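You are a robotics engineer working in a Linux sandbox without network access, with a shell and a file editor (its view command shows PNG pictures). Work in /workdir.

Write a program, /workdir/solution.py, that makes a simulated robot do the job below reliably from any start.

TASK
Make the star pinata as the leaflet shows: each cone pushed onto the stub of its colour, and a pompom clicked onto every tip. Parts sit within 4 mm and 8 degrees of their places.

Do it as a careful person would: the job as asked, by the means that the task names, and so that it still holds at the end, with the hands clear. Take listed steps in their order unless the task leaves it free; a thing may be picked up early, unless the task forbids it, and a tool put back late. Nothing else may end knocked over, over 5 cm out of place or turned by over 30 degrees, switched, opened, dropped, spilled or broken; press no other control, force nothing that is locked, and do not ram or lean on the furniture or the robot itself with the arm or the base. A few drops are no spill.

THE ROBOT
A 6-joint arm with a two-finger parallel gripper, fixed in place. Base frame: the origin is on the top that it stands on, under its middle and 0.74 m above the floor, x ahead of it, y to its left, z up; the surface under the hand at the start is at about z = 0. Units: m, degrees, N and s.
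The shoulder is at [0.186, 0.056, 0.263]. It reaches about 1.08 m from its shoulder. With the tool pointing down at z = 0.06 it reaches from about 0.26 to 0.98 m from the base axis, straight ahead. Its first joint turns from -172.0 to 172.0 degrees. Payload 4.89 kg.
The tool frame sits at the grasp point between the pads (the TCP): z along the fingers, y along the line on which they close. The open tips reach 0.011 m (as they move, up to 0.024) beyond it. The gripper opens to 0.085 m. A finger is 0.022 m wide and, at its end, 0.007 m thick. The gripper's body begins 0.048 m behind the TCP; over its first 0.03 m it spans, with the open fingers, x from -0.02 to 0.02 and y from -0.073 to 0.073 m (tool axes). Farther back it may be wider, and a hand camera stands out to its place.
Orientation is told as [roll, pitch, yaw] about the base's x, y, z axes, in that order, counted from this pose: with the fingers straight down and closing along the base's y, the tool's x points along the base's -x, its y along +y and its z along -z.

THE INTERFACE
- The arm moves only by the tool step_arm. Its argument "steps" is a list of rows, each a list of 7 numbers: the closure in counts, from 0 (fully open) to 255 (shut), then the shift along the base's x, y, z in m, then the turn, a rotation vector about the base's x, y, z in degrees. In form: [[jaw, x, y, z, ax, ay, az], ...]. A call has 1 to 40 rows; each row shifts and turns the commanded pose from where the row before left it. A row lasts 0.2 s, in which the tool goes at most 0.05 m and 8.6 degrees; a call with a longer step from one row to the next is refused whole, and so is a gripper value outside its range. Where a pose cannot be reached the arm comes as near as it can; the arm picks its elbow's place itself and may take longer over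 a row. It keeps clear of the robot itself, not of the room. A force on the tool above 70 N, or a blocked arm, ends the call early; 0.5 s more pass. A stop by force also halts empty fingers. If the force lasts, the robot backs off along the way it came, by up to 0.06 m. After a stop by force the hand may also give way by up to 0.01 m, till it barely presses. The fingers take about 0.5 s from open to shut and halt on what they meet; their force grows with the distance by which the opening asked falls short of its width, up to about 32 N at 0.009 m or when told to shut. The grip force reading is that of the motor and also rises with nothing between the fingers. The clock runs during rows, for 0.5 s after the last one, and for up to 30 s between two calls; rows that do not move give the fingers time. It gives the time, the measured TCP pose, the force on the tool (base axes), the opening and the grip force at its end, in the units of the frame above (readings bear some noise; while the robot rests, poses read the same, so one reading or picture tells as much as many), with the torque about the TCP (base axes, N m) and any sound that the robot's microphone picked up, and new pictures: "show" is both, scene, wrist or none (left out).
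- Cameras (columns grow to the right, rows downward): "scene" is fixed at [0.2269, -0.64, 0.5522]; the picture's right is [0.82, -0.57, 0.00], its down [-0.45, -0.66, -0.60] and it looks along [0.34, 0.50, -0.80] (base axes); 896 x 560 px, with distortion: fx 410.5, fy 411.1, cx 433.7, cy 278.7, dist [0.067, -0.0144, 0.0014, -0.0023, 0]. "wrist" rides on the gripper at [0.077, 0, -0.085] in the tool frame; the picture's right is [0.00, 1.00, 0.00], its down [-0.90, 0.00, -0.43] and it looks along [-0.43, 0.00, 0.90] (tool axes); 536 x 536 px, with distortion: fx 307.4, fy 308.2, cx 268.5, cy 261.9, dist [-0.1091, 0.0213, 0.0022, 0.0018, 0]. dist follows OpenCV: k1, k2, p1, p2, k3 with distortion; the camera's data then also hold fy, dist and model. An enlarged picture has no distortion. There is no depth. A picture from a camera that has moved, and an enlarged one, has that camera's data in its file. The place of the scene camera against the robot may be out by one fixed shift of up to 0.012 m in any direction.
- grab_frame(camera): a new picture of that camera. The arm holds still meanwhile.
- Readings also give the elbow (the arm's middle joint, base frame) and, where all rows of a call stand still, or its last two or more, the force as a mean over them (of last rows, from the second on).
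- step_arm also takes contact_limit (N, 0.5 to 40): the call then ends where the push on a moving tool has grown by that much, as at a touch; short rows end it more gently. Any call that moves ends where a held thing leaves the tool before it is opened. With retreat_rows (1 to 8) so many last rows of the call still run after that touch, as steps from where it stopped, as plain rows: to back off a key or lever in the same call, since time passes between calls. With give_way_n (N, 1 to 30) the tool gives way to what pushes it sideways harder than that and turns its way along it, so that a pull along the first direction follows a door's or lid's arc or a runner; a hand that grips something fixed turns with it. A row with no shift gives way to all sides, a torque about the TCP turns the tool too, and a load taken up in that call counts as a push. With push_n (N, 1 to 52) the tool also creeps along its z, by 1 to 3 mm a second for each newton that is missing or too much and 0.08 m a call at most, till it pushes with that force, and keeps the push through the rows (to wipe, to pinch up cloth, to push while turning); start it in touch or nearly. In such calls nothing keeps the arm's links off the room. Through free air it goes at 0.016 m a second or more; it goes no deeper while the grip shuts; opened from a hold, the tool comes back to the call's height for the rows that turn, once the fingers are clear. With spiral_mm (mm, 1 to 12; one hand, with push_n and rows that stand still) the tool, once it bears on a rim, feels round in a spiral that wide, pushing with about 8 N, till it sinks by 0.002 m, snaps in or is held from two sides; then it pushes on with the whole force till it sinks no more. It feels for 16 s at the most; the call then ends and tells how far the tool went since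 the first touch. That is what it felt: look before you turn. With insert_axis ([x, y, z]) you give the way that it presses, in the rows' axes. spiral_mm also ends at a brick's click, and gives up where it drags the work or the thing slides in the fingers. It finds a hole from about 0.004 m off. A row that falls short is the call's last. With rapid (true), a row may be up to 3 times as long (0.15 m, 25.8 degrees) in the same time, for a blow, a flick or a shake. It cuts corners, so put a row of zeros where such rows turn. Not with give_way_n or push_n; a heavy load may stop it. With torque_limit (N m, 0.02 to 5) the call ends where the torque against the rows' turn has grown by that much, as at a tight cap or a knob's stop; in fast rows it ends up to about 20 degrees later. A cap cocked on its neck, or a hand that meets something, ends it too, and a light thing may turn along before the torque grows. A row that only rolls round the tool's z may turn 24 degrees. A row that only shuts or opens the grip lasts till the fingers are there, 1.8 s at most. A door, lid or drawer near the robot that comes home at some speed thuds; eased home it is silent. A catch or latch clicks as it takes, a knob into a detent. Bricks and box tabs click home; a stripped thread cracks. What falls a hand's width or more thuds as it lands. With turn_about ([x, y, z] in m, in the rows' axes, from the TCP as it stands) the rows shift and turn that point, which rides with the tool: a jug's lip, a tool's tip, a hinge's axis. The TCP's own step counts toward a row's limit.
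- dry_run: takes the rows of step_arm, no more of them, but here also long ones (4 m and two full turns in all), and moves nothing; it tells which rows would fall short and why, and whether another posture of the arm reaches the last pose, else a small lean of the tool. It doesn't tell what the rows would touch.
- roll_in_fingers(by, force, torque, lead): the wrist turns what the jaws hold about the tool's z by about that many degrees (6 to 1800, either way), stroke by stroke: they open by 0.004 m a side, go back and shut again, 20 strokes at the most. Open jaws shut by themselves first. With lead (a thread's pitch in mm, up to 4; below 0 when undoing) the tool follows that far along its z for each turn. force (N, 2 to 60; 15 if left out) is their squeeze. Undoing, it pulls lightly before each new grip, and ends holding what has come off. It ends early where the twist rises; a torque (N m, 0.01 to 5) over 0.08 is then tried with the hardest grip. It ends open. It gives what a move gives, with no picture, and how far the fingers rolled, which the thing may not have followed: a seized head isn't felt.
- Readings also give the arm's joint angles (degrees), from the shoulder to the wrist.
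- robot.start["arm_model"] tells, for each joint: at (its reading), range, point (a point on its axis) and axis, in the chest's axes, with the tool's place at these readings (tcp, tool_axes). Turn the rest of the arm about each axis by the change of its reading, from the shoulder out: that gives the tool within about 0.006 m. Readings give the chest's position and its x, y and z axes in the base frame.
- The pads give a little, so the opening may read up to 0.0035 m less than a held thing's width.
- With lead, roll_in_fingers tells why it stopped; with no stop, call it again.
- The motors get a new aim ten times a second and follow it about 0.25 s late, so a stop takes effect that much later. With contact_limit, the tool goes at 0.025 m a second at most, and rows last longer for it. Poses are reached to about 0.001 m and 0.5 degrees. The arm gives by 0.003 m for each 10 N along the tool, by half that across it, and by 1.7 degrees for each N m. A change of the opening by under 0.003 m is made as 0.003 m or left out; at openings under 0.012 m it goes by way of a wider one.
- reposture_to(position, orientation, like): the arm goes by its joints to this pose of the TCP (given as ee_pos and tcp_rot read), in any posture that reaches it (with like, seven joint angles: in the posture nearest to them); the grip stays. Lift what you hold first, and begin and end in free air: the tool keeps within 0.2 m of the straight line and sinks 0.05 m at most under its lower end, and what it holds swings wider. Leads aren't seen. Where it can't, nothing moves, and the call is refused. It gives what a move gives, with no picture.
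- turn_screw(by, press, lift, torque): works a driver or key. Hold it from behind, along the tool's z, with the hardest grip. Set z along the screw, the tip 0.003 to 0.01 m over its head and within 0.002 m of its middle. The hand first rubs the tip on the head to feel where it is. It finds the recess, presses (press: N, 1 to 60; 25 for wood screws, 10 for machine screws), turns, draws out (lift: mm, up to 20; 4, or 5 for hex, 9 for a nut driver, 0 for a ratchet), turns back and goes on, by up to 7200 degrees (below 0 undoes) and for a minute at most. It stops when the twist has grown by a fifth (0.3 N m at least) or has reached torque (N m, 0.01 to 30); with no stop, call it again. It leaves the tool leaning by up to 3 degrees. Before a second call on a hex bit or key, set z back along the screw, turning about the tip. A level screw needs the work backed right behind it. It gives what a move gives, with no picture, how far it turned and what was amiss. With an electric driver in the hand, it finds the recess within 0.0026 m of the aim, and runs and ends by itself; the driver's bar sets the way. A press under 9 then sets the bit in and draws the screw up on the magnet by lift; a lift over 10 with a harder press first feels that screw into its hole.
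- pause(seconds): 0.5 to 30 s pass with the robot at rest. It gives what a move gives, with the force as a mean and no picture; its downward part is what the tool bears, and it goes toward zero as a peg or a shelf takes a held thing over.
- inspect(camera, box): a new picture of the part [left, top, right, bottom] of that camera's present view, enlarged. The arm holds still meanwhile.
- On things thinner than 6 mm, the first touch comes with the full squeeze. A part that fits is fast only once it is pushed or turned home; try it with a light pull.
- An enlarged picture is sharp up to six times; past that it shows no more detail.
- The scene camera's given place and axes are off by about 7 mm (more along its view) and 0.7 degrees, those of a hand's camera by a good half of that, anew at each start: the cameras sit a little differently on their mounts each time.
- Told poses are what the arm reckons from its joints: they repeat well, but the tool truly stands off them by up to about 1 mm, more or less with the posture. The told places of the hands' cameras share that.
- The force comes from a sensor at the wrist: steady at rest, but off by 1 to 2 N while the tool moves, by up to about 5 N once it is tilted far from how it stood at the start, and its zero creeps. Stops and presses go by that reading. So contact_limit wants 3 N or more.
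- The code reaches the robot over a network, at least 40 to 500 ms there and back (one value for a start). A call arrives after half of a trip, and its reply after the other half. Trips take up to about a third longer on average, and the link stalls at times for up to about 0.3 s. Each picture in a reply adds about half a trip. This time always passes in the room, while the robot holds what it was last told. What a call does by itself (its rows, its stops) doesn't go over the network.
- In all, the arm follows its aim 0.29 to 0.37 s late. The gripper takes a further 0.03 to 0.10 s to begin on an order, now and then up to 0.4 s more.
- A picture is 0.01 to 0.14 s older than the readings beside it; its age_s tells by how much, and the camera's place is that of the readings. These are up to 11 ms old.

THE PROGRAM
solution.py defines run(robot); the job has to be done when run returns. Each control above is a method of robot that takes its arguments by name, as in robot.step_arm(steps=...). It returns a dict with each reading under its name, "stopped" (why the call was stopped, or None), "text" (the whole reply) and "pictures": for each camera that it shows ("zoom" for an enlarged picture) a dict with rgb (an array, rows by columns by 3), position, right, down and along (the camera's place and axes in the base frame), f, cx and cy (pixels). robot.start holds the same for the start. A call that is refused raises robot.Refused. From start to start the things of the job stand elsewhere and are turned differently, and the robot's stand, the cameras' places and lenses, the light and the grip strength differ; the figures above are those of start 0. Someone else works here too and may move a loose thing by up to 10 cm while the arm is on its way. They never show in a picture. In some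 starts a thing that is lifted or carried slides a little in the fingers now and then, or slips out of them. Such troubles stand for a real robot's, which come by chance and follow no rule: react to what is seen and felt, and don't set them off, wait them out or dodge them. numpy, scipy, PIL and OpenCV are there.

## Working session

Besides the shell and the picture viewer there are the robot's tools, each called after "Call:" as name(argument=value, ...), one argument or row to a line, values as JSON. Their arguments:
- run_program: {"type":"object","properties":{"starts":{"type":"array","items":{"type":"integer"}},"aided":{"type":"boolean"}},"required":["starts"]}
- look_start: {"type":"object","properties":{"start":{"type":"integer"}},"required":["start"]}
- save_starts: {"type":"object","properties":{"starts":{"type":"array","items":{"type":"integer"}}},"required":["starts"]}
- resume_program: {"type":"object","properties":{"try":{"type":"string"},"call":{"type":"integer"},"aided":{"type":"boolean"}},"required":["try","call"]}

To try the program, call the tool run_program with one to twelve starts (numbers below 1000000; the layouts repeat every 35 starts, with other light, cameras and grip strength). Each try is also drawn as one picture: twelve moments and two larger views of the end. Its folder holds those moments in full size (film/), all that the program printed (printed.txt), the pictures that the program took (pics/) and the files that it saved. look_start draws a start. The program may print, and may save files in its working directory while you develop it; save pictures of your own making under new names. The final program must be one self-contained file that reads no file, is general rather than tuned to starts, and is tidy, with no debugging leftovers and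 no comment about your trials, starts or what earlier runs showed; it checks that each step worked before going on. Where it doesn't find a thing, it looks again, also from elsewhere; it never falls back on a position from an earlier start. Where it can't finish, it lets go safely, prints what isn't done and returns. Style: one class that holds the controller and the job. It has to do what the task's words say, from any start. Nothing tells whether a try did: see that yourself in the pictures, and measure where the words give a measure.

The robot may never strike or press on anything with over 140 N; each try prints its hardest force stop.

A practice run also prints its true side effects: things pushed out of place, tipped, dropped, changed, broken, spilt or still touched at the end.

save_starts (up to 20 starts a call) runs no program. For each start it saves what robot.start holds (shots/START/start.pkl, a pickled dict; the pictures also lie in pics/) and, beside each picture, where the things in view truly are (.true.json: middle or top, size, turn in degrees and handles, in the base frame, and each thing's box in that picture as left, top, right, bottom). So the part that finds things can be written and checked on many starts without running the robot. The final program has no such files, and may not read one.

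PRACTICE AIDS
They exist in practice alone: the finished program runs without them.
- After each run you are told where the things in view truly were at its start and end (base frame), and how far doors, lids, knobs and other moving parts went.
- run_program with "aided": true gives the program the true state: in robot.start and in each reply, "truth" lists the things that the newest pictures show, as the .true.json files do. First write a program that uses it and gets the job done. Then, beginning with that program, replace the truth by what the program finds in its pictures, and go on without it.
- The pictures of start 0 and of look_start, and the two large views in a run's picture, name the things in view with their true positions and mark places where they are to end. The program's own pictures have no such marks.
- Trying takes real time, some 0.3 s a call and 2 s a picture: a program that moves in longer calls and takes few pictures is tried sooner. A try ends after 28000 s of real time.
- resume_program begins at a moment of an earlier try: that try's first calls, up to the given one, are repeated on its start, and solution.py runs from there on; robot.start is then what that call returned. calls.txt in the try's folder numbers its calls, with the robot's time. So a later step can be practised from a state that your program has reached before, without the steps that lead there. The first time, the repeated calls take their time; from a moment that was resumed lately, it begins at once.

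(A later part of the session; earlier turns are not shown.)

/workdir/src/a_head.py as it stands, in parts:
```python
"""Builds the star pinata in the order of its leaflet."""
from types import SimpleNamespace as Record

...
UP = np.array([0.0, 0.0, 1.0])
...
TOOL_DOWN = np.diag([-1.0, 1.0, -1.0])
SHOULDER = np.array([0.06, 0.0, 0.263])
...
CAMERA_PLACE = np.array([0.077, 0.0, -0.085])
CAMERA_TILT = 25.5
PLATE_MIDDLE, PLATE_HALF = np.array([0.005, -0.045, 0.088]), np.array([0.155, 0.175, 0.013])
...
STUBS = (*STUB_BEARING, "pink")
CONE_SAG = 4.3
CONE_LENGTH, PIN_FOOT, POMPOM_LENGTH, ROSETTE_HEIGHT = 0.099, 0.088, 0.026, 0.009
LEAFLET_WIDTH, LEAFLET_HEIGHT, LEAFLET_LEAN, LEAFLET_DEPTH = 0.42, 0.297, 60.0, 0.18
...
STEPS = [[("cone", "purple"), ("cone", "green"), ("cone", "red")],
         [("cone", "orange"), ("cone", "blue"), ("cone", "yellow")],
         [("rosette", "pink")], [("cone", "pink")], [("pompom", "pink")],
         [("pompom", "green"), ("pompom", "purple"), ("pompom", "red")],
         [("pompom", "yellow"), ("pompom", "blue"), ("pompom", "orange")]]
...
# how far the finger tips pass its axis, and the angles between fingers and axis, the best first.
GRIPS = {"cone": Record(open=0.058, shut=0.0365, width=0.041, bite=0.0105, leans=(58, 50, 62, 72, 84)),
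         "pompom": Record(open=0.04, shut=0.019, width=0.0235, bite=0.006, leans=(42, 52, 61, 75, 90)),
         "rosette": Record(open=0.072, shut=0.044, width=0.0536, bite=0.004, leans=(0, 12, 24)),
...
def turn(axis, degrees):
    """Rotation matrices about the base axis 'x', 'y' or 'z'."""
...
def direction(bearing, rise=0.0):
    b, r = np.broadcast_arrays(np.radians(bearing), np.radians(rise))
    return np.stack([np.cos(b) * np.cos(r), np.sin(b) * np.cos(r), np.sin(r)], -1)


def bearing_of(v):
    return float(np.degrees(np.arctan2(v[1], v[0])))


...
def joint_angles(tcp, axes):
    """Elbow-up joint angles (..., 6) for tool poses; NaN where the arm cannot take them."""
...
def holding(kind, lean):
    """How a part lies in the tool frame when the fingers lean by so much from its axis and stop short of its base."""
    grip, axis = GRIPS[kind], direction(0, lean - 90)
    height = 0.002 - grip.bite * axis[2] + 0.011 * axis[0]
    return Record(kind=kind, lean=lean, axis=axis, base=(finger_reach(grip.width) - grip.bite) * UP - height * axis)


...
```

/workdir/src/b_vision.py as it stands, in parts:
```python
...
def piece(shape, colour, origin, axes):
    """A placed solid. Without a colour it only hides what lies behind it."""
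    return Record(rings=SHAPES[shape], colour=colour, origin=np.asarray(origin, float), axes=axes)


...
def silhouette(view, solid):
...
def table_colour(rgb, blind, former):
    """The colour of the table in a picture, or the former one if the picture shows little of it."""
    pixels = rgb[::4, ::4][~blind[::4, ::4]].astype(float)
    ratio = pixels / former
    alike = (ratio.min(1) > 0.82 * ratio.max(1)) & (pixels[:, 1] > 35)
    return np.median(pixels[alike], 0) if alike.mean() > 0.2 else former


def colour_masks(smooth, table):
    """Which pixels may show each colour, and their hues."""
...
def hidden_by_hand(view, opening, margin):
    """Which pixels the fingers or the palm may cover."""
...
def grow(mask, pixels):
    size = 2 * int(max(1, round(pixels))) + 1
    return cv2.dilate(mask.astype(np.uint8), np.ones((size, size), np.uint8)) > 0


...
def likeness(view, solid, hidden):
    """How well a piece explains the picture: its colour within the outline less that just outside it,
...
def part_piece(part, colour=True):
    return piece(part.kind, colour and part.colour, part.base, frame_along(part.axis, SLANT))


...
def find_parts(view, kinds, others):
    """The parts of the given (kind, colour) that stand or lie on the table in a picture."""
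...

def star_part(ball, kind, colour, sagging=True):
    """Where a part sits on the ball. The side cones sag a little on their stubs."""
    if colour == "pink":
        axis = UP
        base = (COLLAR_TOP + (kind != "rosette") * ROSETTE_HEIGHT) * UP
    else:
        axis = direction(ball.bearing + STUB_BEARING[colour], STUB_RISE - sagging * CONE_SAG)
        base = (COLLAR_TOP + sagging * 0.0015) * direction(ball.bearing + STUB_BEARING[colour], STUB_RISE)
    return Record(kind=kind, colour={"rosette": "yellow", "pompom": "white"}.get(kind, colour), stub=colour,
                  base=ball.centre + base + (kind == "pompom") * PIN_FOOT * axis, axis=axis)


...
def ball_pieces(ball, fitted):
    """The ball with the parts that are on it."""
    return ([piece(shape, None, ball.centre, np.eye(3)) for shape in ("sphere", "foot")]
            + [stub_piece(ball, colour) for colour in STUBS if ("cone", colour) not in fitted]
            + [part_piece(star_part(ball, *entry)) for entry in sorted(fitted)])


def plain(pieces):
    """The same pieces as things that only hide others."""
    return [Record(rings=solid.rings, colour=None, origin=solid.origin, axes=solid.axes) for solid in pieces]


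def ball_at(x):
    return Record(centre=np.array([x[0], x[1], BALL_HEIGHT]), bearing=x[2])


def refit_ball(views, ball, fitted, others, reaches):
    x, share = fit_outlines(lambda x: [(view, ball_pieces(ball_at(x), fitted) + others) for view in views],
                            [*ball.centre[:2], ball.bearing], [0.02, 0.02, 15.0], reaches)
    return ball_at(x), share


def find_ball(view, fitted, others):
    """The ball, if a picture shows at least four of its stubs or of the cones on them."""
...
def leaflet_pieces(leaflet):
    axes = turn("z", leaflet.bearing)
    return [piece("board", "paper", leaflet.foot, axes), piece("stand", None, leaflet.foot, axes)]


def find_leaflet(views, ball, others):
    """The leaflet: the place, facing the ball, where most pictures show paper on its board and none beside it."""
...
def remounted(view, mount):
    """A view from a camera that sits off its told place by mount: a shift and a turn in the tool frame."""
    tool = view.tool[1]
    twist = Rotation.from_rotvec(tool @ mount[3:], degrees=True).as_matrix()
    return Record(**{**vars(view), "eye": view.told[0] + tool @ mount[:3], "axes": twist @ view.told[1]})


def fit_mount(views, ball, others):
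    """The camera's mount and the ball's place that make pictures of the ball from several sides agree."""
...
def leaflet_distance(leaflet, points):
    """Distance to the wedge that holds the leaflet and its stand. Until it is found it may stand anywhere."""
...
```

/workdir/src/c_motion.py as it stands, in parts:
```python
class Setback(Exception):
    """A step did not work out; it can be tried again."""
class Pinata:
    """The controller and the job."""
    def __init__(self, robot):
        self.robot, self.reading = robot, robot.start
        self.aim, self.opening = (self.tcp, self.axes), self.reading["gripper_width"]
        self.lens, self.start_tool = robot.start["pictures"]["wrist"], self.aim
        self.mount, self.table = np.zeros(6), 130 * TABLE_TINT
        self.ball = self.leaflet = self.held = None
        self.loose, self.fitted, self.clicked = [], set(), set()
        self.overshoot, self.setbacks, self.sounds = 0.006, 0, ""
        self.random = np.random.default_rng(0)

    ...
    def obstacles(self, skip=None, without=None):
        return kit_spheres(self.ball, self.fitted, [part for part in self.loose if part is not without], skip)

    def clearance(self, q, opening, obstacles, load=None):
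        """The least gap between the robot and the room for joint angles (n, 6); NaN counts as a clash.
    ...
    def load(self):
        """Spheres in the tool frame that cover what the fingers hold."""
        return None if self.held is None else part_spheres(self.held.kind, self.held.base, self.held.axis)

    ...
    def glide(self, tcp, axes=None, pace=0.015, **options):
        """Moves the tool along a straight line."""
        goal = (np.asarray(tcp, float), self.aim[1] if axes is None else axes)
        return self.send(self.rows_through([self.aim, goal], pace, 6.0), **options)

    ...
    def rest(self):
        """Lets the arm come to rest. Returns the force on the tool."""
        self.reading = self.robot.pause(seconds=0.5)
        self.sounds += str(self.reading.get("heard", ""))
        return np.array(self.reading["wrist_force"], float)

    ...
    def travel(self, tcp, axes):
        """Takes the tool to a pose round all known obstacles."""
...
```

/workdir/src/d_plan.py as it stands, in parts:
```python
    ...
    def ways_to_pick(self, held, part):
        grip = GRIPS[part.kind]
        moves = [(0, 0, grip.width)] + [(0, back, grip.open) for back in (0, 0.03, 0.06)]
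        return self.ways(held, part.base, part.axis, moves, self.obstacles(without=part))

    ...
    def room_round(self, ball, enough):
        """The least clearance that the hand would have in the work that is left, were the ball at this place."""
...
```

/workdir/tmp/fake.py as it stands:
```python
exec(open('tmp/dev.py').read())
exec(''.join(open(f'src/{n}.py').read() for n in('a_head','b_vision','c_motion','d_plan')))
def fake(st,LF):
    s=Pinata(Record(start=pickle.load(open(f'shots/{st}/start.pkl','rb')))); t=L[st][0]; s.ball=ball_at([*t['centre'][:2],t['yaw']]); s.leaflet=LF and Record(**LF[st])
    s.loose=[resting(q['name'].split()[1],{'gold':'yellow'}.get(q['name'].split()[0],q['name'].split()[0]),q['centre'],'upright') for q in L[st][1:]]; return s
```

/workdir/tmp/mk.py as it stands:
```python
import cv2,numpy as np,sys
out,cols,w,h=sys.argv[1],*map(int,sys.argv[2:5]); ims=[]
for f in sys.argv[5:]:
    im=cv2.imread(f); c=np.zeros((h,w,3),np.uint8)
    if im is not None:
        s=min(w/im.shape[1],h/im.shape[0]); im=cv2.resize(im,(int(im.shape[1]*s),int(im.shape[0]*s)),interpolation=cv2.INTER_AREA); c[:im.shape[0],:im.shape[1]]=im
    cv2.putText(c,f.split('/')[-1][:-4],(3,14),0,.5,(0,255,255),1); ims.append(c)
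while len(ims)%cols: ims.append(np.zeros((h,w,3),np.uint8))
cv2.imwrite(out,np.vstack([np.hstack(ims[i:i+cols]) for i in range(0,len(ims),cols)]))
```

```bash
cd /workdir; cat > tmp/t.py <<'EOF'
exec(open('tmp/fake.py').read())
LF=pickle.load(open('tmp/leaflets.pkl','rb')); far=dict(foot=np.array([5.,5,0]),bearing=0)
for k in(2,14,23): LF[k]=far
for st in range(35):
    s=fake(st,LF); t0=time.time(); r=s.room_round(s.ball,0.03); dt=time.time()-t0
    bad=[]
    for p in s.loose:
        g=[s.ways_to_pick(holding(p.kind,l),p).gaps.max() for l in GRIPS[p.kind].leans[:3]]
        if min(g)<0.006: bad.append((p.colour[:3],p.spot.round(2).tolist(),(np.array(g)*1000).astype(int).tolist()))
    sol=''
    if r<0.012:
        C=[(x,y,a) for x in np.arange(-.16,.161,.02) for y in np.arange(-.16,.161,.02) for a in(0,-20,20)]; C.sort(key=lambda c:np.hypot(c[0],c[1])+abs(c[2])*0.0005); t0=time.time()
        for n,c in enumerate(C[:400]):
            if s.room_round(ball_at([*(s.ball.centre[:2]+c[:2]),s.ball.bearing+c[2]]),0.012)>=0.012: sol=f'-> {np.round(c,2)} n{n} {time.time()-t0:.0f}s'; break
        else: sol='NONE'
    print(st,'r%.2f'%np.linalg.norm(s.ball.centre[:2]-[.06,0]),'%.3f'%r,'%.1fs'%dt,sol,bad or '')
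EOF
python tmp/t.py
```

```text
0 r0.52 -1.000 0.1s -> [ 0.04 -0.04 20.  ] n84 6s [('red', [0.78, -0.39], [14, 24, 5]), ('yel', [0.36, -0.45], [14, 25, 5]), ('blu', [0.57, -0.4], [14, 29, 5]), ('ora', [0.46, -0.37], [5, 13, 1]), ('gre', [0.82, -0.21], [14, 30, 5]), ('pur', [0.24, -0.53], [14, 26, 5]), ('pin', [0.73, -0.21], [14, 30, 5]), ('whi', [0.38, -0.38], [0, -9, -6]), ('whi', [0.9, -0.33], [10, 1, -8]), ('whi', [0.85, -0.5], [8, -7, -20]), ('whi', [0.93, -0.46], [1, -8, -21]), ('whi', [0.95, -0.33], [17, -2, -14])]
1 r0.67 -1.000 0.1s -> [-0.02 -0.   20.  ] n16 1s [('red', [0.35, -0.49], [14, 30, 5]), ('yel', [0.47, -0.96], [-16, -4, -18]), ('blu', [0.4, -0.24], [14, 22, 5]), ('ora', [0.34, -0.79], [4, 17, 0]), ('gre', [0.37, -0.37], [13, 17, 5]), ('pur', [0.28, -0.7], [12, 21, 5]), ('pin', [0.55, -0.25], [14, 30, 5]), ('whi', [0.48, -0.83], [33, 7, -7]), ('whi', [0.41, -0.78], [24, 18, -17]), ('whi', [0.31, -0.42], [15, -6, -8])]
2 r0.53 0.020 0.2s  [('red', [0.72, 0.17], [14, 30, 5]), ('yel', [0.38, -0.01], [14, 30, 5]), ('blu', [0.74, 0.3], [13, 21, 5]), ('ora', [0.58, -0.11], [14, 30, 5]), ('gre', [0.54, 0.2], [14, 30, 5]), ('pur', [0.31, -0.34], [14, 30, 5]), ('pin', [0.8, 0.38], [14, 30, 5])]
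3 r0.62 0.020 0.2s  [('red', [0.53, 0.08], [14, 30, 5]), ('yel', [1.01, -0.42], [-19, 19, -17]), ('blu', [0.59, -0.18], [9, 17, 4]), ('ora', [0.5, -0.21], [-3, 6, -4]), ('gre', [0.5, -0.11], [7, 30, -1]), ('pur', [0.87, -0.44], [14, 30, 5]), ('pin', [0.4, 0.11], [14, 30, 5]), ('whi', [0.79, -0.22], [45, 27, 0])]
4 r0.53 -0.001 0.0s -> [ 0.02 -0.02  0.  ] n9 1s [('red', [0.47, -0.53], [14, 29, 5]), ('yel', [0.34, -0.72], [-1, 26, -10]), ('blu', [0.4, -0.31], [5, 3, 1]), ('ora', [0.43, -0.76], [14, 30, 5]), ('gre', [0.49, -0.26], [6, 14, 3]), ('pur', [0.32, -0.92], [-11, 4, -16]), ('pin', [0.52, -0.34], [14, 30, 5]), ('whi', [0.41, -0.59], [22, 9, -2])]
5 r0.53 -1.000 0.0s NONE [('red', [0.7, -0.38], [0, 1, -2]), ('yel', [0.18, -0.32], [14, 30, 5]), ('blu', [0.9, -0.43], [-12, -9, -13]), ('ora', [0.6, -0.45], [-5, 0, -8]), ('gre', [0.9, -0.33], [-5, -3, -13]), ('pur', [0.38, -0.41], [14, 17, 5]), ('pin', [0.44, -0.16], [4, 8, 5]), ('yel', [0.33, -0.33], [-14, -4, 9]), ('whi', [0.82, -0.28], [7, 5, -6]), ('whi', [0.64, -0.36], [0, 0, -7])]
6 r0.45 -1.000 0.0s -> [ -0.    -0.02 -20.  ] n17 1s [('yel', [0.51, -0.37], [14, 30, 5]), ('blu', [0.65, -0.28], [14, 30, 5]), ('ora', [0.23, -0.29], [14, 30, 5]), ('gre', [0.82, -0.36], [14, 30, 5]), ('pur', [0.33, -0.41], [14, 30, 5]), ('pin', [1.02, -0.33], [-2, 20, -11]), ('whi', [0.31, -0.15], [16, 10, 2]), ('whi', [0.93, -0.26], [21, 4, -3])]
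7 r0.72 -1.000 0.0s -> [ -0.06   0.04 -20.  ] n131 2s [('red', [0.87, -0.41], [-9, -1, -16]), ('yel', [0.5, -0.3], [14, 30, 5]), ('blu', [1.01, -0.3], [-42, -33, -33]), ('ora', [0.44, -0.39], [14, 30, 5]), ('gre', [0.97, -0.38], [-23, -15, -35]), ('pur', [0.36, -0.26], [14, 27, 5]), ('pin', [0.79, -0.39], [-1, 5, -1]), ('whi', [0.76, -0.29], [22, 0, -9]), ('whi', [0.99, -0.48], [-24, -47, -24]), ('whi', [0.84, -0.22], [24, -2, -18])]
8 r0.56 0.015 0.2s  [('red', [1.05, -0.19], [-27, -19, -32]), ('yel', [0.29, -0.25], [14, 23, 5]), ('blu', [0.77, -0.05], [14, 30, 5]), ('ora', [0.38, -0.2], [7, 10, 5]), ('gre', [0.94, -0.39], [11, 9, 5]), ('pur', [0.51, -0.13], [14, 30, 5]), ('pin', [0.78, -0.32], [14, 25, 5]), ('whi', [0.29, -0.18], [-3, -12, -3]), ('whi', [0.95, 0.0], [33, 25, 0])]
9 r0.55 -1.000 0.0s NONE [('red', [0.48, -0.48], [-12, -14, -13]), ('yel', [0.36, -0.21], [7, 14, 5]), ('blu', [0.74, -0.36], [-9, -7, -10]), ('ora', [0.23, -0.48], [14, 22, 5]), ('gre', [0.67, -0.39], [-12, -13, -13]), ('pur', [0.24, -0.32], [0, 10, -6]), ('pin', [0.52, -0.4], [-7, -8, -9]), ('yel', [0.26, -0.25], [-24, -5, -1]), ('whi', [0.35, -0.48], [1, 0, 0]), ('whi', [0.39, -0.3], [-9, -6, 0]), ('whi', [0.87, -0.42], [-10, -19, -24])]
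10 r0.75 -1.000 0.0s -> [ -0.12  -0.04 -20.  ] n399 4s [('red', [1.06, -0.17], [-68, -49, -51]), ('yel', [0.48, -0.18], [14, 30, 5]), ('blu', [0.58, -0.26], [14, 30, 5]), ('ora', [0.28, -0.49], [14, 30, 5]), ('gre', [0.6, -0.18], [3, 2, -1]), ('pur', [0.26, -0.23], [14, 30, 5]), ('pin', [1.05, -0.32], [-31, -49, -21]), ('whi', [0.57, -0.41], [33, 15, 4])]
11 r0.66 -1.000 0.1s -> [ 0.02  0.04 20.  ] n48 3s [('red', [0.12, -0.29], [0, 0, 3]), ('yel', [0.5, -0.9], [-16, -13, -21]), ('blu', [0.32, -0.08], [14, 30, 5]), ('ora', [0.31, -0.76], [-10, 21, -8]), ('gre', [0.23, -0.39], [-4, 5, -8]), ('pur', [0.35, -0.87], [-57, -28, -48]), ('pin', [0.32, -0.34], [14, 30, 5])]
12 r0.70 -1.000 0.0s -> [-0.04 -0.    0.  ] n29 1s [('red', [0.88, -0.51], [-34, -13, -39]), ('yel', [0.43, -0.29], [14, 30, 5]), ('blu', [0.97, -0.4], [-38, -27, -44]), ('ora', [0.37, -0.48], [14, 30, 5]), ('gre', [0.7, -0.34], [11, 19, 5]), ('pur', [0.14, -0.3], [14, 30, 5]), ('pin', [0.78, -0.42], [8, 18, 5]), ('whi', [0.7, -0.26], [32, 22, 4]), ('whi', [0.66, -0.21], [20, 11, 1])]
13 r0.58 -1.000 0.0s NONE [('red', [0.75, -0.1], [9, 24, 5]), ('yel', [0.41, -0.36], [-8, -7, -9]), ('blu', [0.9, -0.41], [-12, -10, -17]), ('ora', [0.38, -0.2], [0, 6, -1]), ('gre', [0.73, -0.5], [-3, -2, -3]), ('pur', [0.48, -0.45], [0, 0, 0]), ('pin', [0.73, -0.4], [2, 7, 0]), ('yel', [0.09, -0.42], [-1, 3, 2]), ('whi', [0.19, -0.49], [1, 5, 7]), ('whi', [0.24, -0.23], [10, 6, 0]), ('whi', [0.52, -0.53], [8, 7, 0]), ('whi', [0.96, -0.28], [0, -6, -24]), ('whi', [0.79, -0.49], [-3, -13, -14]), ('whi', [0.79, -0.4], [12, 6, -3])]
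14 r0.65 -1.000 0.0s -> [-0.    0.02  0.  ] n3 0s [('red', [0.23, -0.4], [14, 30, 5]), ('yel', [0.39, -0.93], [13, 22, 5]), ('blu', [0.41, -0.32], [14, 23, 5]), ('ora', [0.35, -0.73], [9, 17, 4]), ('gre', [0.49, -0.27], [14, 30, 5]), ('pur', [0.44, -0.81], [4, 13, 0]), ('pin', [0.2, -0.48], [14, 30, 5]), ('whi', [0.34, -0.38], [15, 6, -2])]
15 r0.52 -0.001 0.0s -> [ 0.04 -0.    0.  ] n28 2s [('red', [0.18, -0.25], [14, 30, 5]), ('yel', [0.23, -0.73], [-6, 0, -8]), ('blu', [0.49, 0.04], [14, 30, 5]), ('ora', [0.54, -0.8], [7, 25, -3]), ('gre', [0.22, -0.51], [14, 30, 5]), ('pur', [0.35, -0.71], [14, 30, 5]), ('pin', [0.55, -0.44], [14, 30, 5]), ('yel', [0.49, -0.89], [-1000, -1000, 28]), ('whi', [0.47, -0.8], [32, 27, 0])]
16 r0.49 -0.001 0.1s -> [ 0.02  0.04 20.  ] n48 6s [('red', [0.57, -0.42], [8, 11, 5]), ('yel', [-0.08, -0.37], [14, 23, 5]), ('blu', [0.63, -0.34], [14, 30, 5]), ('ora', [0.15, -0.48], [14, 30, 5]), ('gre', [0.59, -0.12], [14, 27, 5]), ('pur', [0.14, -0.37], [-1, 7, 0]), ('pin', [0.48, -0.16], [3, 11, -1]), ('yel', [0.31, -0.14], [-2, 24, 35]), ('whi', [0.04, -0.42], [11, 5, 6]), ('whi', [0.56, -0.22], [20, 12, 4])]
17 r0.37 -0.000 0.0s -> [0.02 0.02 0.  ] n7 1s [('red', [0.65, 0.05], [14, 30, 5]), ('yel', [0.42, -0.26], [14, 30, 5]), ('blu', [0.83, 0.49], [14, 30, 5]), ('ora', [0.53, -0.1], [14, 30, 5]), ('gre', [1.01, 0.39], [13, 30, -6]), ('pur', [0.3, -0.34], [14, 30, 5]), ('pin', [0.67, 0.24], [14, 30, 5])]
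18 r0.61 0.020 0.2s  [('red', [0.43, 0.32], [14, 30, 5]), ('yel', [0.96, -0.32], [9, 30, -5]), ('blu', [0.51, 0.06], [12, 19, 5]), ('ora', [0.99, -0.5], [-25, -13, -45]), ('gre', [0.74, 0.04], [14, 30, 5]), ('pur', [0.75, -0.45], [6, 12, 3]), ('pin', [0.46, -0.02], [14, 24, 5]), ('whi', [0.77, -0.3], [42, 25, 5]), ('whi', [0.38, -0.12], [21, 11, 3])]
19 r0.62 0.020 0.2s  [('red', [0.73, -0.31], [14, 20, 5]), ('yel', [0.13, -0.44], [14, 30, 5]), ('blu', [1.0, -0.37], [-15, 4, -21]), ('ora', [0.36, -0.45], [14, 30, 5]), ('gre', [0.64, -0.53], [14, 30, 5]), ('pur', [0.22, -0.28], [14, 30, 5]), ('pin', [0.86, -0.5], [-8, 10, -14]), ('whi', [0.84, -0.18], [45, 27, 5]), ('whi', [0.72, -0.22], [24, 18, -5]), ('whi', [0.76, -0.41], [40, 17, -1])]
20 r0.63 -1.000 0.1s -> [-0.04 -0.08  0.  ] n158 7s [('red', [0.59, -0.48], [14, 30, 5]), ('yel', [0.25, -0.27], [14, 30, 5]), ('blu', [0.93, -0.35], [-22, -1, -26]), ('ora', [0.35, -0.34], [14, 30, 5]), ('gre', [0.82, -0.28], [6, 23, 3]), ('pur', [0.47, -0.41], [14, 30, 5]), ('pin', [0.86, -0.39], [14, 30, 5]), ('whi', [0.46, -0.28], [25, 12, 0]), ('whi', [0.45, -0.21], [24, 16, 2]), ('whi', [0.66, -0.43], [16, 5, 0]), ('whi', [0.91, -0.16], [32, 7, -3]), ('whi', [0.95, -0.27], [0, -17, -27]), ('whi', [0.72, -0.43], [21, 12, 4])]
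21 r0.54 0.020 0.2s  [('red', [0.78, -0.32], [14, 30, 5]), ('yel', [0.33, -0.08], [10, 20, 5]), ('blu', [0.67, -0.4], [14, 30, 5]), ('ora', [0.35, -0.2], [14, 26, 5]), ('gre', [0.54, -0.13], [14, 30, 5]), ('pur', [0.54, -0.23], [7, 11, 5]), ('pin', [0.67, -0.25], [14, 19, 5]), ('whi', [0.42, -0.24], [17, 10, 1]), ('whi', [0.66, -0.34], [3, -6, -8]), ('whi', [0.94, -0.07], [36, 23, -3])]
22 r0.65 -1.000 0.1s -> [ -0.  -0. -20.] n1 0s [('red', [0.4, 0.44], [14, 30, 5]), ('yel', [0.39, 0.18], [14, 30, 5]), ('blu', [0.03, 0.49], [14, 28, 5]), ('ora', [0.08, 0.25], [14, 30, 5]), ('gre', [0.06, 0.6], [14, 30, 5]), ('pur', [0.19, 0.49], [14, 25, 5]), ('pin', [0.26, 0.82], [14, 22, 5]), ('yel', [0.23, 0.12], [-1000, -1000, 26]), ('whi', [0.1, 0.77], [36, 4, -7])]
23 r0.73 -1.000 0.1s -> [ -0.04   0.04 -20.  ] n81 4s [('red', [0.82, -0.29], [1, 11, -5]), ('yel', [0.31, -0.49], [14, 30, 5]), ('blu', [0.9, -0.25], [14, 30, 5]), ('ora', [0.15, -0.35], [14, 30, 5]), ('gre', [0.72, -0.28], [4, 20, -3]), ('pur', [0.44, -0.22], [14, 30, 5]), ('pin', [0.7, -0.21], [14, 30, 5]), ('whi', [0.67, -0.37], [8, 0, 2]), ('whi', [0.9, -0.42], [11, -2, -10])]
24 r0.68 -1.000 0.1s -> [ -0.     0.02 -20.  ] n11 1s [('red', [0.42, -0.39], [14, 23, 5]), ('yel', [0.28, -0.7], [5, 4, -1]), ('blu', [0.3, -0.62], [-2, -4, -2]), ('ora', [0.28, -0.78], [4, 15, 0]), ('gre', [0.23, -0.63], [-14, -11, -18]), ('pur', [0.19, -0.75], [-20, -13, -23]), ('pin', [0.27, -0.39], [14, 30, 5]), ('whi', [0.34, -0.78], [11, 12, -17]), ('whi', [0.24, -0.88], [4, 1, -10]), ('whi', [0.34, -0.83], [10, 10, -5])]
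25 r0.52 -0.002 0.1s -> [-0. -0. 20.] n2 0s [('red', [0.28, -0.06], [14, 10, 4]), ('yel', [0.77, -0.26], [14, 30, 5]), ('blu', [0.39, -0.02], [14, 30, 5]), ('ora', [1.04, -0.43], [-1000, -1000, -1000]), ('gre', [0.3, 0.2], [14, 30, 5]), ('pur', [0.69, -0.35], [-8, -3, -10]), ('pin', [0.34, -0.19], [14, 30, 5]), ('yel', [0.96, -0.24], [-1000, 54, 51]), ('whi', [0.84, -0.52], [36, 12, -14]), ('whi', [0.89, -0.37], [27, 9, -12]), ('whi', [0.43, -0.08], [11, 4, 6])]
26 r0.63 -1.000 0.0s NONE [('red', [0.7, -0.21], [-1, 11, 0]), ('yel', [0.49, -0.26], [14, 23, 5]), ('blu', [0.79, -0.48], [-14, -2, -15]), ('ora', [0.27, -0.37], [7, 13, 5]), ('gre', [0.65, -0.32], [0, 2, -1]), ('pur', [0.29, -0.24], [14, 30, 5]), ('pin', [0.69, -0.49], [6, 8, 5]), ('yel', [0.36, -0.34], [3, 13, 22]), ('whi', [0.26, -0.31], [0, 2, 3]), ('whi', [0.73, -0.37], [21, 11, 1]), ('whi', [0.6, -0.25], [1, -10, -12]), ('whi', [0.78, -0.31], [19, 9, 2]), ('whi', [0.91, -0.2], [16, 3, -3])]
27 r0.68 -1.000 0.1s -> [ -0.  -0. -20.] n1 0s [('red', [0.24, -0.31], [14, 30, 5]), ('yel', [0.28, -0.48], [1, 10, 1]), ('blu', [0.34, -0.19], [14, 30, 5]), ('ora', [0.48, -0.81], [-18, 1, -34]), ('gre', [0.36, 0.0], [14, 30, 5]), ('pur', [0.31, -0.55], [14, 30, 0]), ('pin', [0.48, -0.18], [14, 30, 5]), ('whi', [0.22, -0.85], [43, 26, 0]), ('whi', [0.37, -0.88], [9, -4, -14]), ('whi', [0.26, -0.09], [18, 7, 5])]
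28 r0.58 -1.000 0.1s -> [-0.   -0.04 20.  ] n46 2s [('red', [0.69, -0.53], [14, 26, 5]), ('yel', [0.25, -0.55], [14, 27, 5]), ('blu', [0.88, -0.31], [9, 15, 5]), ('ora', [0.21, -0.32], [9, 18, 4]), ('gre', [0.76, -0.21], [9, 26, -1]), ('pur', [0.16, -0.47], [14, 30, 5]), ('pin', [0.72, -0.41], [13, 14, 5]), ('whi', [0.83, -0.5], [17, -2, 0]), ('whi', [1.02, -0.37], [-31, -31, -33]), ('whi', [0.89, -0.25], [17, 8, -3])]
29 r0.59 0.003 0.2s -> [ -0.  -0. -20.] n1 0s [('red', [0.54, -0.28], [14, 30, 5]), ('yel', [0.52, -0.57], [14, 30, 5]), ('blu', [0.29, -0.35], [14, 30, 5]), ('ora', [0.44, -0.67], [13, 21, 5]), ('gre', [0.26, -0.23], [9, 16, 4]), ('pur', [0.21, -0.49], [14, 16, 5]), ('pin', [0.34, -0.03], [14, 30, 5])]
30 r0.53 0.020 0.2s  [('red', [0.54, -0.22], [14, 30, 5]), ('yel', [0.2, -0.18], [14, 30, 5]), ('blu', [0.9, -0.52], [14, 29, 5]), ('ora', [0.31, -0.43], [14, 30, 5]), ('gre', [0.72, -0.33], [14, 30, 5]), ('pur', [0.23, -0.35], [9, 10, 5]), ('pin', [0.61, -0.37], [14, 20, 5]), ('whi', [0.96, -0.5], [-7, -9, -29])]
31 r0.48 -0.001 0.1s -> [ -0.02  -0.06 -20.  ] n117 10s [('red', [0.96, -0.41], [-10, 1, -17]), ('yel', [0.31, -0.34], [9, 17, 4]), ('blu', [0.82, -0.39], [-5, 9, -12]), ('ora', [0.07, -0.45], [14, 30, 5]), ('gre', [0.81, -0.47], [14, 30, 5]), ('pur', [0.49, -0.46], [14, 30, 5]), ('pin', [0.6, -0.39], [14, 30, 5]), ('yel', [0.16, -0.24], [-1000, 11, 23]), ('whi', [0.06, -0.36], [34, 27, 3])]
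32 r0.45 -0.011 0.1s -> [ -0.  -0. -20.] n1 0s [('red', [0.66, -0.47], [14, 30, 5]), ('yel', [0.47, -0.18], [1, 13, 0]), ('blu', [0.6, -0.13], [14, 24, 5]), ('ora', [0.47, -0.33], [3, 11, 0]), ('gre', [0.91, -0.13], [13, 24, 5]), ('pur', [0.55, -0.32], [14, 28, 5]), ('pin', [0.78, -0.24], [14, 30, 5]), ('yel', [0.27, -0.14], [-1000, 20, 38]), ('whi', [0.86, -0.41], [27, 9, 1])]
33 r0.52 -1.000 0.0s NONE [('red', [0.73, -0.3], [4, 11, 5]), ('yel', [0.38, -0.33], [4, -1, 0]), ('blu', [0.88, -0.25], [14, 26, 2]), ('ora', [0.26, -0.53], [0, -3, 1]), ('gre', [0.96, -0.49], [-52, -44, -54]), ('pur', [0.35, -0.25], [-15, -17, -14]), ('pin', [0.63, -0.46], [10, 17, 5]), ('yel', [0.42, -0.46], [-7, 1, 12]), ('whi', [0.35, -0.55], [4, 9, 5]), ('whi', [0.13, -0.46], [-7, -3, 0]), ('whi', [0.22, -0.47], [-7, -3, 0]), ('whi', [0.54, -0.55], [8, 0, -11]), ('whi', [0.79, -0.44], [16, 9, -7]), ('whi', [0.81, -0.3], [3, 0, -1]), ('whi', [0.86, -0.48], [0, -6, -14])]
34 r0.65 0.020 0.2s  [('red', [0.66, -0.14], [11, 18, 3]), ('yel', [0.04, -0.31], [14, 30, 5]), ('blu', [0.84, -0.02], [14, 17, 5]), ('ora', [0.28, -0.3], [14, 30, 5]), ('gre', [0.82, -0.26], [14, 30, 4]), ('pur', [0.52, -0.22], [11, 20, 5]), ('pin', [0.8, -0.47], [14, 30, 5]), ('whi', [0.81, -0.32], [15, -1, -8]), ('whi', [0.74, -0.3], [24, 1, 0]), ('whi', [0.69, -0.19], [27, 11, 0]), ('whi', [1.01, -0.34], [11, 5, -13])]
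```

```bash
cd /workdir; sed -i 's/leans=(58, 50, 62, 72, 84)/leans=(52, 59, 43, 34, 72, 84)/; s/leans=(42, 52, 61, 75, 90)/leans=(42, 52, 60, 31, 18, 75, 90)/' src/a_head.py
cat > tmp/t.py <<'EOF'
exec(open('tmp/fake.py').read())
LF=pickle.load(open('tmp/leaflets.pkl','rb'))
for st in(5,9,13,26,33,10,6):
    s=fake(st,LF); l=s.leaflet; q1=np.arange(-60,11,10.); side=direction(q1+90)
    print(st,l.foot[:2].round(2),round(l.bearing),s.ball.centre[:2].round(2),'shoulder',(1000*(leaflet_distance(l,SHOULDER+0.14*side)-0.08)).astype(int))
EOF
python tmp/t.py; python tmp/mk.py tmp/a.png 2 700 438 shots/9/pics/000_scene.png shots/33/pics/000_scene.png shots/5/pics/000_scene.png shots/13/pics/000_scene.png 2>&1 | tail -1; ls shots/9/pics
```

```text
5 [ 0.44 -0.04] -1 [ 0.51 -0.28] shoulder [-19 -14   0  20  43  67  91 115]
9 [ 0.45 -0.05] 3 [ 0.53 -0.27] shoulder [-34 -24  -6  13  35  59  83 107]
13 [ 0.48 -0.12] 1 [ 0.55 -0.31] shoulder [  0  16  37  61  86 110 133 155]
26 [ 0.47 -0.12] -6 [ 0.51 -0.44] shoulder [ 12  29  49  71  95 119 142 166]
33 [ 0.47 -0.15] 1 [ 0.5  -0.27] shoulder [  2  24  48  72  96 119 141 162]
10 [ 0.62 -0.07] -4 [ 0.77 -0.25] shoulder [151 164 182 203 226 250 274 298]
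6 [ 0.59 -0.07] -10 [ 0.45 -0.23] shoulder [142 155 172 192 215 239 263 287]
000_scene.json
000_scene.png
000_scene.true.json
000_wrist.json
000_wrist.png
000_wrist.true.json
```

View /workdir/tmp/a.png

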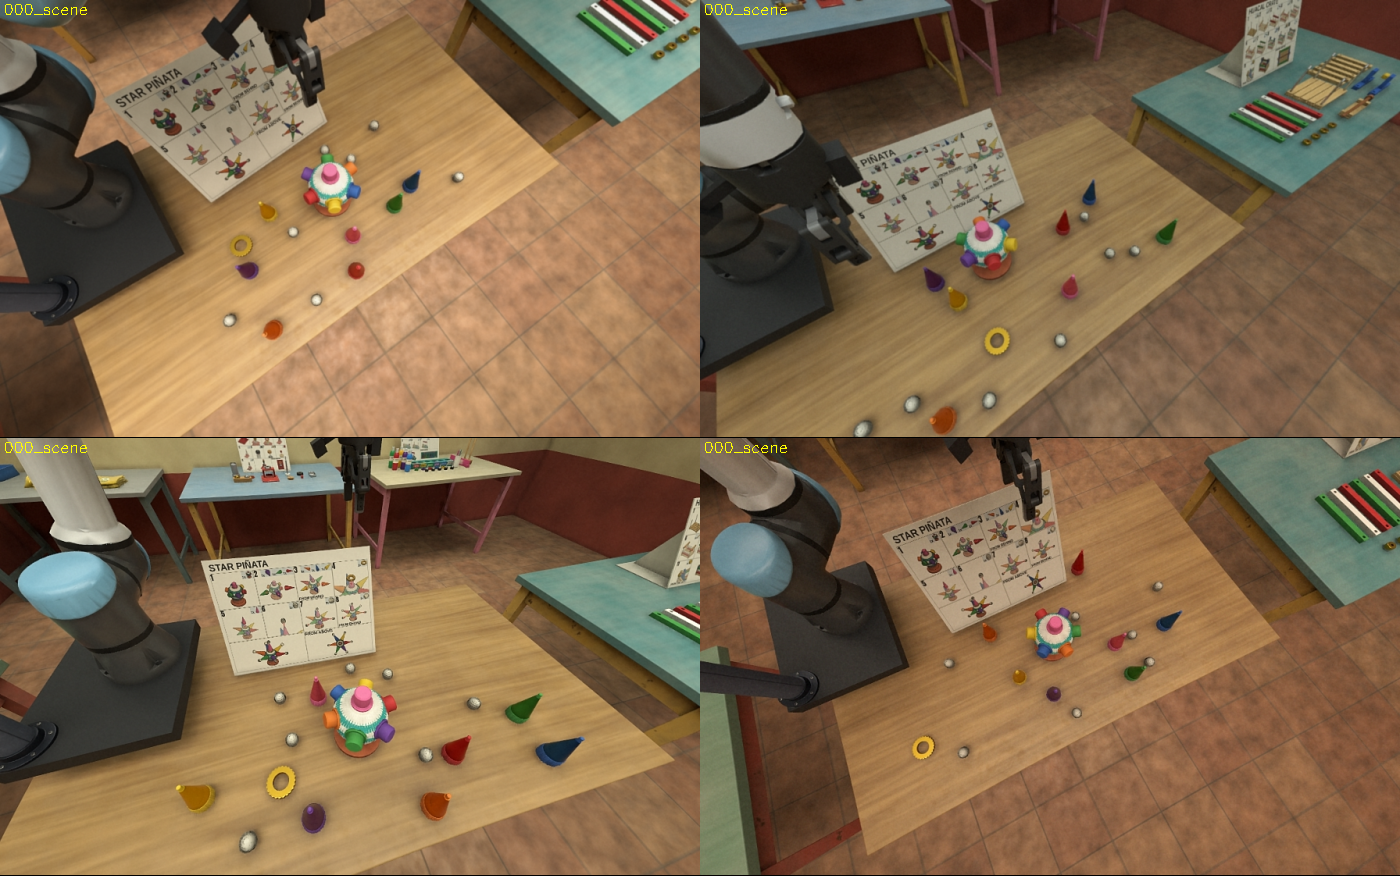

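```bash
cd /workdir
cat > src/e_look.py <<'EOF'
    # ------------------------------------------------------------------ looking

    def picture(self, point=None, radius=0.0):
        """A view through the wrist camera, enlarged round a point if one is given."""
        self.rest()
        lens, size = self.lens, self.lens["rgb"].shape[0]
        matrix = np.array([[lens["f"], 0, lens["cx"]], [0, lens["fy"], lens["cy"]], [0, 0, 1]], float)
        distortion = np.array(lens["dist"], float)
        if point is None:
            shot = self.robot.grab_frame(camera="wrist")["pictures"]["wrist"]
            f = 0.92 * lens["f"]
            straight = np.array([[f, 0, lens["cx"]], [0, f, lens["cy"]], [0, 0, 1]], float)
            rgb = cv2.undistort(shot["rgb"], matrix, distortion, None, straight)
            blind = grow(cv2.undistort(np.full((size, size), 255, np.uint8), matrix, distortion, None, straight) < 255, 1)
        else:
            ahead, down, left = (self.axes.T @ (point - self.tcp) - CAMERA_PLACE) @ turn("y", -CAMERA_TILT)[:, ::-1]
            local = np.array([[down, -left, max(ahead, 0.02)]])
            pixel = cv2.projectPoints(local, np.zeros(3), np.zeros(3), matrix, distortion)[0].ravel()
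            half = int(np.clip(radius * lens["f"] / local[0, 2], size / 12 + 1, size / 2 - 1))
            x, y = (int(value) for value in np.clip(pixel, half, size - half))
            shot = self.robot.inspect(camera="wrist", box=[x - half, y - half, x + half, y + half])["pictures"]["zoom"]
            f, rgb = shot["f"], shot["rgb"]
            blind = np.zeros(rgb.shape[:2], bool)
        view = remounted(Record(rgb=rgb, f=f, centre=np.array([shot["cx"], shot["cy"]]), tool=(self.tcp, self.axes),
                                told=(np.array(shot["position"], float),
                                      np.column_stack([shot["right"], shot["down"], shot["along"]]))), self.mount)
        view.blind = blind | hidden_by_hand(view, self.reading["gripper_width"], 0.006 if point is None else 0.002)
        if point is None:
            self.table = table_colour(rgb, view.blind, self.table)
        smooth = cv2.GaussianBlur(rgb.astype(np.float32), (0, 0), 0.7)
        view.masks, view.hue = colour_masks(smooth, self.table)
        view.tone = np.sqrt(smooth)
        return view

    def go_and_look(self, point, distance, bearings=(0,), tilts=(0,), rolls=range(0, 360, 20)):
        """Brings the camera to a distance from a point, seen from one of the bearings and tilts from the vertical."""
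        b, t, r = (grid.ravel() for grid in np.meshgrid(bearings, tilts, rolls))
        axes = turn("z", b) @ turn("y", t) @ turn("z", r - b) @ turn("y", CAMERA_TILT - 10) @ TOOL_DOWN
        tcp = point + distance * direction(b, 90 - t) - axes @ CAMERA_PLACE
        q = joint_angles(tcp, axes)
        gaps = self.clearance(q, self.opening, self.obstacles(), self.load())
        if gaps.max() < 0.02:
            return False
        cost = np.abs(np.nan_to_num(q) - self.joints).sum(1) + 20 * t + self.random.normal(0, 15 * self.setbacks, len(q))
        best = np.argmin(np.where(gaps >= 0.02, cost, np.inf))
        self.travel(tcp[best], axes[best])
        return True

    def look_down_on(self, point, distance):
        """Brings the camera over a point, or as nearly over it as the arm can."""
        for farther, tilts in ((0.0, (0,)), (0.0, (10, 20, 30)), (0.12, (0, 15, 30, 45))):
            if self.go_and_look(point, distance + farther, range(0, 360, 45) if any(tilts) else (0,), tilts):
                return
        raise Setback("the camera cannot get a view")

    def furniture(self):
        """The pieces that are no part of the kit."""
        return [piece("plate", None, PLATE_MIDDLE, np.eye(3))] + (plain(leaflet_pieces(self.leaflet)) if self.leaflet else [])

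    def surroundings(self):
        """All that may hide a loose part."""
        return self.furniture() + (plain(ball_pieces(self.ball, self.fitted)) if self.ball else [])

    def wanted(self):
        """The (kind, colour) of each part that is still to be fitted."""
        return [(kind, PART_COLOUR.get(kind, stub)) for step in STEPS for kind, stub in step
                if (kind, stub) not in self.fitted]

    def missing(self):
        """The (kind, colour) of each wanted part whose place is not known."""
        return list((Counter(self.wanted()) - Counter((part.kind, part.colour) for part in self.loose)).elements())

    def take_stock(self, view):
        """Brings the list of loose parts up to date with a picture."""
        others = self.surroundings()
        hidden = view.blind | np.any([silhouette(view, solid) for solid in others], 0)
        self.loose = [part for part in self.loose if not gone(view, part, hidden)]
        for part in find_parts(view, sorted(set(self.wanted())), others):
            part.range = np.linalg.norm(part.base - view.eye)
            same = [old for old in self.loose if np.linalg.norm(old.spot - part.spot) < 0.022]
            if not same or part.score - part.range > max(old.score - old.range for old in same) - 0.1:
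                self.loose = [old for old in self.loose if not any(old is other for other in same)] + [part]

    def survey(self, enough):
        """Looks the table over from high up, beginning near what is known, until enough() says so."""
        spots = [SHOULDER * (1, 1, 0) + radius * direction(bearing + 7 * self.setbacks)
                 for radius, spacing in ((0.35, 50), (0.8, 25)) for bearing in range(-150, 151, spacing)]
        views = []
        while spots and not (views and enough(views)):
            known = [part.base for part in self.loose] + [thing.centre for thing in [self.ball] if thing]
            middle = np.mean(known or [self.tcp], 0)
            spot = spots.pop(int(np.argmin([np.linalg.norm(spot - middle) for spot in spots])))
            if self.go_and_look(spot, 0.62, range(0, 360, 45), (0, 12, 24)):
                views.append(self.picture())
                self.ball = self.ball or find_ball(views[-1], self.fitted, self.furniture())
                self.take_stock(views[-1])
        return views

    def explore(self):
        """Finds the ball, the leaflet and the parts, and learns how the camera sits on its mount."""
        self.glide(self.tcp + max(0.0, 0.42 - self.tcp[2]) * UP, pace=0.03)
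        views = self.survey(lambda views: len(views) >= 5 and self.ball and not self.missing())
        if not self.ball:
            raise Setback("the ball is not to be seen")
        self.leaflet = find_leaflet(views, self.ball, self.surroundings())
        if not self.leaflet:
            raise Setback("the leaflet is not to be seen")
        leaflet, self.leaflet = self.leaflet, None
        for side in (-50, 50):
            if self.go_and_look(leaflet.foot + turn("z", leaflet.bearing) @ (0, 0.07, 0.13), 0.5,
                                leaflet.bearing - 90 + np.array([0.4, 0.7, 1, 1.5]) * side, (25, 35, 45)):
                views.append(self.picture())
        others = self.surroundings()
        self.leaflet = find_leaflet(views, self.ball, others) or leaflet
        self.calibrate()

    def calibrate(self):
        self.look_at_ball()
        views, facing = [], bearing_of(self.ball.centre - SHOULDER)
        for distance, bearing, tilt, roll in ((0.25, 0, 0, 80), (0.5, 0, 0, 80), (0.5, 0, 0, -80), (0.25, 0, 0, -80),
                                              (0.27, 120, 35, 0), (0.27, -120, 35, 0), (0.45, 180, 25, 0)):
            spread = np.array([0, 20, -20, 40, -40])
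            if self.go_and_look(self.ball.centre, distance, facing + bearing + spread, (tilt, tilt + 8),
                                facing + roll + spread):
                views.append(self.picture(self.ball.centre, 0.1))
        if len(views) < 4:
            raise Setback("the ball cannot be seen from enough sides")
        mount, ball, _ = fit_mount(views, self.ball, self.furniture())
        if min(refit_ball([remounted(view, mount)], ball, self.fitted, [], (0.0015,))[1] for view in views) < 0.5:
            raise Setback("the pictures of the ball disagree")
        self.mount, self.ball = mount, ball

    def look_at_ball(self):
        """Measures the ball from above, and the loose parts round it."""
        for _ in range(3):
            if not self.ball:
                self.survey(lambda views: self.ball)
            if not self.ball:
                break
            self.look_down_on(self.ball.centre, 0.4)
            view, former = self.picture(), self.ball
            self.ball = find_ball(view, self.fitted, self.furniture())
            if self.ball and np.linalg.norm(self.ball.centre - former.centre) < 0.04:
                close = self.picture(self.ball.centre, 0.19 if self.fitted else 0.1)
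                self.ball, _ = refit_ball([close], self.ball, self.fitted, self.furniture(), (0.004, 0.002, 0.0015))
                self.take_stock(view)
                return close
        raise Setback("the ball is not to be seen")

EOF
python - <<'EOF'
s=open('/workdir/src/a_head.py').read()
s=s.replace('from types import','from collections import Counter\nfrom types import')
s=s.replace('CONE_SAG = 4.3\n','PART_COLOUR = {"rosette": "yellow", "pompom": "white"}  # a cone has the colour of its stub\nCONE_SAG = 4.3\n')
open('/workdir/src/a_head.py','w').write(s)
s=open('/workdir/src/b_vision.py').read()
s=s.replace('{"rosette": "yellow", "pompom": "white"}.get(kind, colour)','PART_COLOUR.get(kind, colour)')
s=s.replace('''def star_part(''','''def gone(view, part, hidden):
    """Whether a picture shows the place of a part without the part."""
    score, _, shown = likeness(view, part_piece(part), hidden)
    return shown > 0.7 and score < 0.15 and np.linalg.norm(part.base - view.eye) < 0.8


def star_part(''')
open('/workdir/src/b_vision.py','w').write(s)
s=open('/workdir/src/c_motion.py').read()
s=s.replace('self.lens, self.start_tool = robot.start["pictures"]["wrist"], self.aim','self.lens = robot.start["pictures"]["wrist"]')
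open('/workdir/src/c_motion.py','w').write(s)
s=open('/workdir/src/e_look.py').read()
s=s.replace('''            ahead, down, left = (self.axes.T @ (point - self.tcp) - CAMERA_PLACE) @ turn("y", -CAMERA_TILT)[:, ::-1]
            local = np.array([[down, -left, max(ahead, 0.02)]])
''','''            up, right, ahead = (self.axes.T @ (point - self.tcp) - CAMERA_PLACE) @ turn("y", -CAMERA_TILT)
            local = np.array([[right, -up, max(ahead, 0.02)]])
''')
open('/workdir/src/e_look.py','w').write(s)
EOF
cat > build.sh <<'EOF'
#!/bin/bash
# ./build.sh [extra files...]
cd /workdir; cat src/a_head.py src/b_vision.py src/c_motion.py src/d_plan.py src/e_look.py src/f_job.py "$@" > solution.py; python -m py_compile solution.py && wc -l solution.py
EOF
chmod +x build.sh; touch src/f_job.py
cat > src/z_debug.py <<'EOF'


# ---- development layer
import pickle, time, traceback
np.set_printoptions(suppress=True,precision=4,linewidth=170)
LOG=open('log.txt','w'); ME=[None]; COUNT=[0]
def log(*a):
    print('[%.0f]'%ME[0].reading['time'],*a,file=LOG,flush=True)
def mm(v): return (np.asarray(v)*1000).round(1).tolist()
def draw(v,pieces):
    im=v.rgb[:,:,::-1].copy(); im[v.blind]=im[v.blind]//2+30
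    for s in pieces: cv2.drawContours(im,cv2.findContours(silhouette(v,s),cv2.RETR_LIST,cv2.CHAIN_APPROX_NONE)[0],-1,(255,255,0),1)
    return im
def snap(tag,v,pieces): cv2.imwrite('v%03d_%s.jpg'%(v.n,tag),draw(v,pieces),[1,88])
_picture=Pinata.picture
def picture(s,*a,**k):
    v=_picture(s,*a,**k); COUNT[0]+=1; v.n=COUNT[0]
    d={k:x for k,x in vars(v).items() if k not in('masks','hue','tone')}; d['table']=s.table; d['blind']=np.packbits(v.blind); d['rgb']=cv2.imencode('.png',v.rgb)[1]
    d['state']=dict(ball=s.ball and vars(s.ball),leaflet=s.leaflet and vars(s.leaflet),fitted=set(s.fitted),held=s.held and vars(s.held),mount=s.mount,loose=[vars(p) for p in s.loose],width=s.reading['gripper_width'])
    pickle.dump(d,open('v%03d.pkl'%v.n,'wb')); return v
Pinata.picture=picture
_send=Pinata.send
def send(s,rows,**o):
    ok=_send(s,rows,**o)
    if not ok: log('CUT',s.reading['stopped'],[l for l in s.reading['text'].split('\n') if not l.startswith(('ee_','tcp_','wrist_t','joint','elbow','chest','time'))][:6])
    if s.reading.get('heard'): log('heard',s.reading['heard'])
    return ok
Pinata.send=send
_setback=Setback.__init__
def setback(e,*a): _setback(e,*a); log('SETBACK',*a,[f.name+':%d'%f.lineno for f in traceback.extract_stack()[-5:-1]])
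Setback.__init__=setback
_init=Pinata.__init__
def init(s,robot): _init(s,robot); ME[0]=s
Pinata.__init__=init
EOF
cat > src/y_exp.py <<'EOF'
def run(robot):
    s=Pinata(robot); s.explore(); l=s.leaflet
    corners=l.foot+np.array([[x,0.1485,0] for x in(-.21,.21)])@turn('z',l.bearing).T
    print('pics',COUNT[0],'leaflet',l.foot[:2].round(3),round(l.bearing,1),round(l.share,2),'corner r',np.linalg.norm(corners[:,:2]-SHOULDER[:2],axis=1).min().round(3),'mount',mm(s.mount[:3]),s.mount[3:].round(2),'ball',mm(s.ball.centre[:2]),round(s.ball.bearing%360,1),len(s.loose),s.missing(),'t',s.reading['time'])
EOF
./build.sh src/z_debug.py src/y_exp.py
```

```text
1184 solution.py
```

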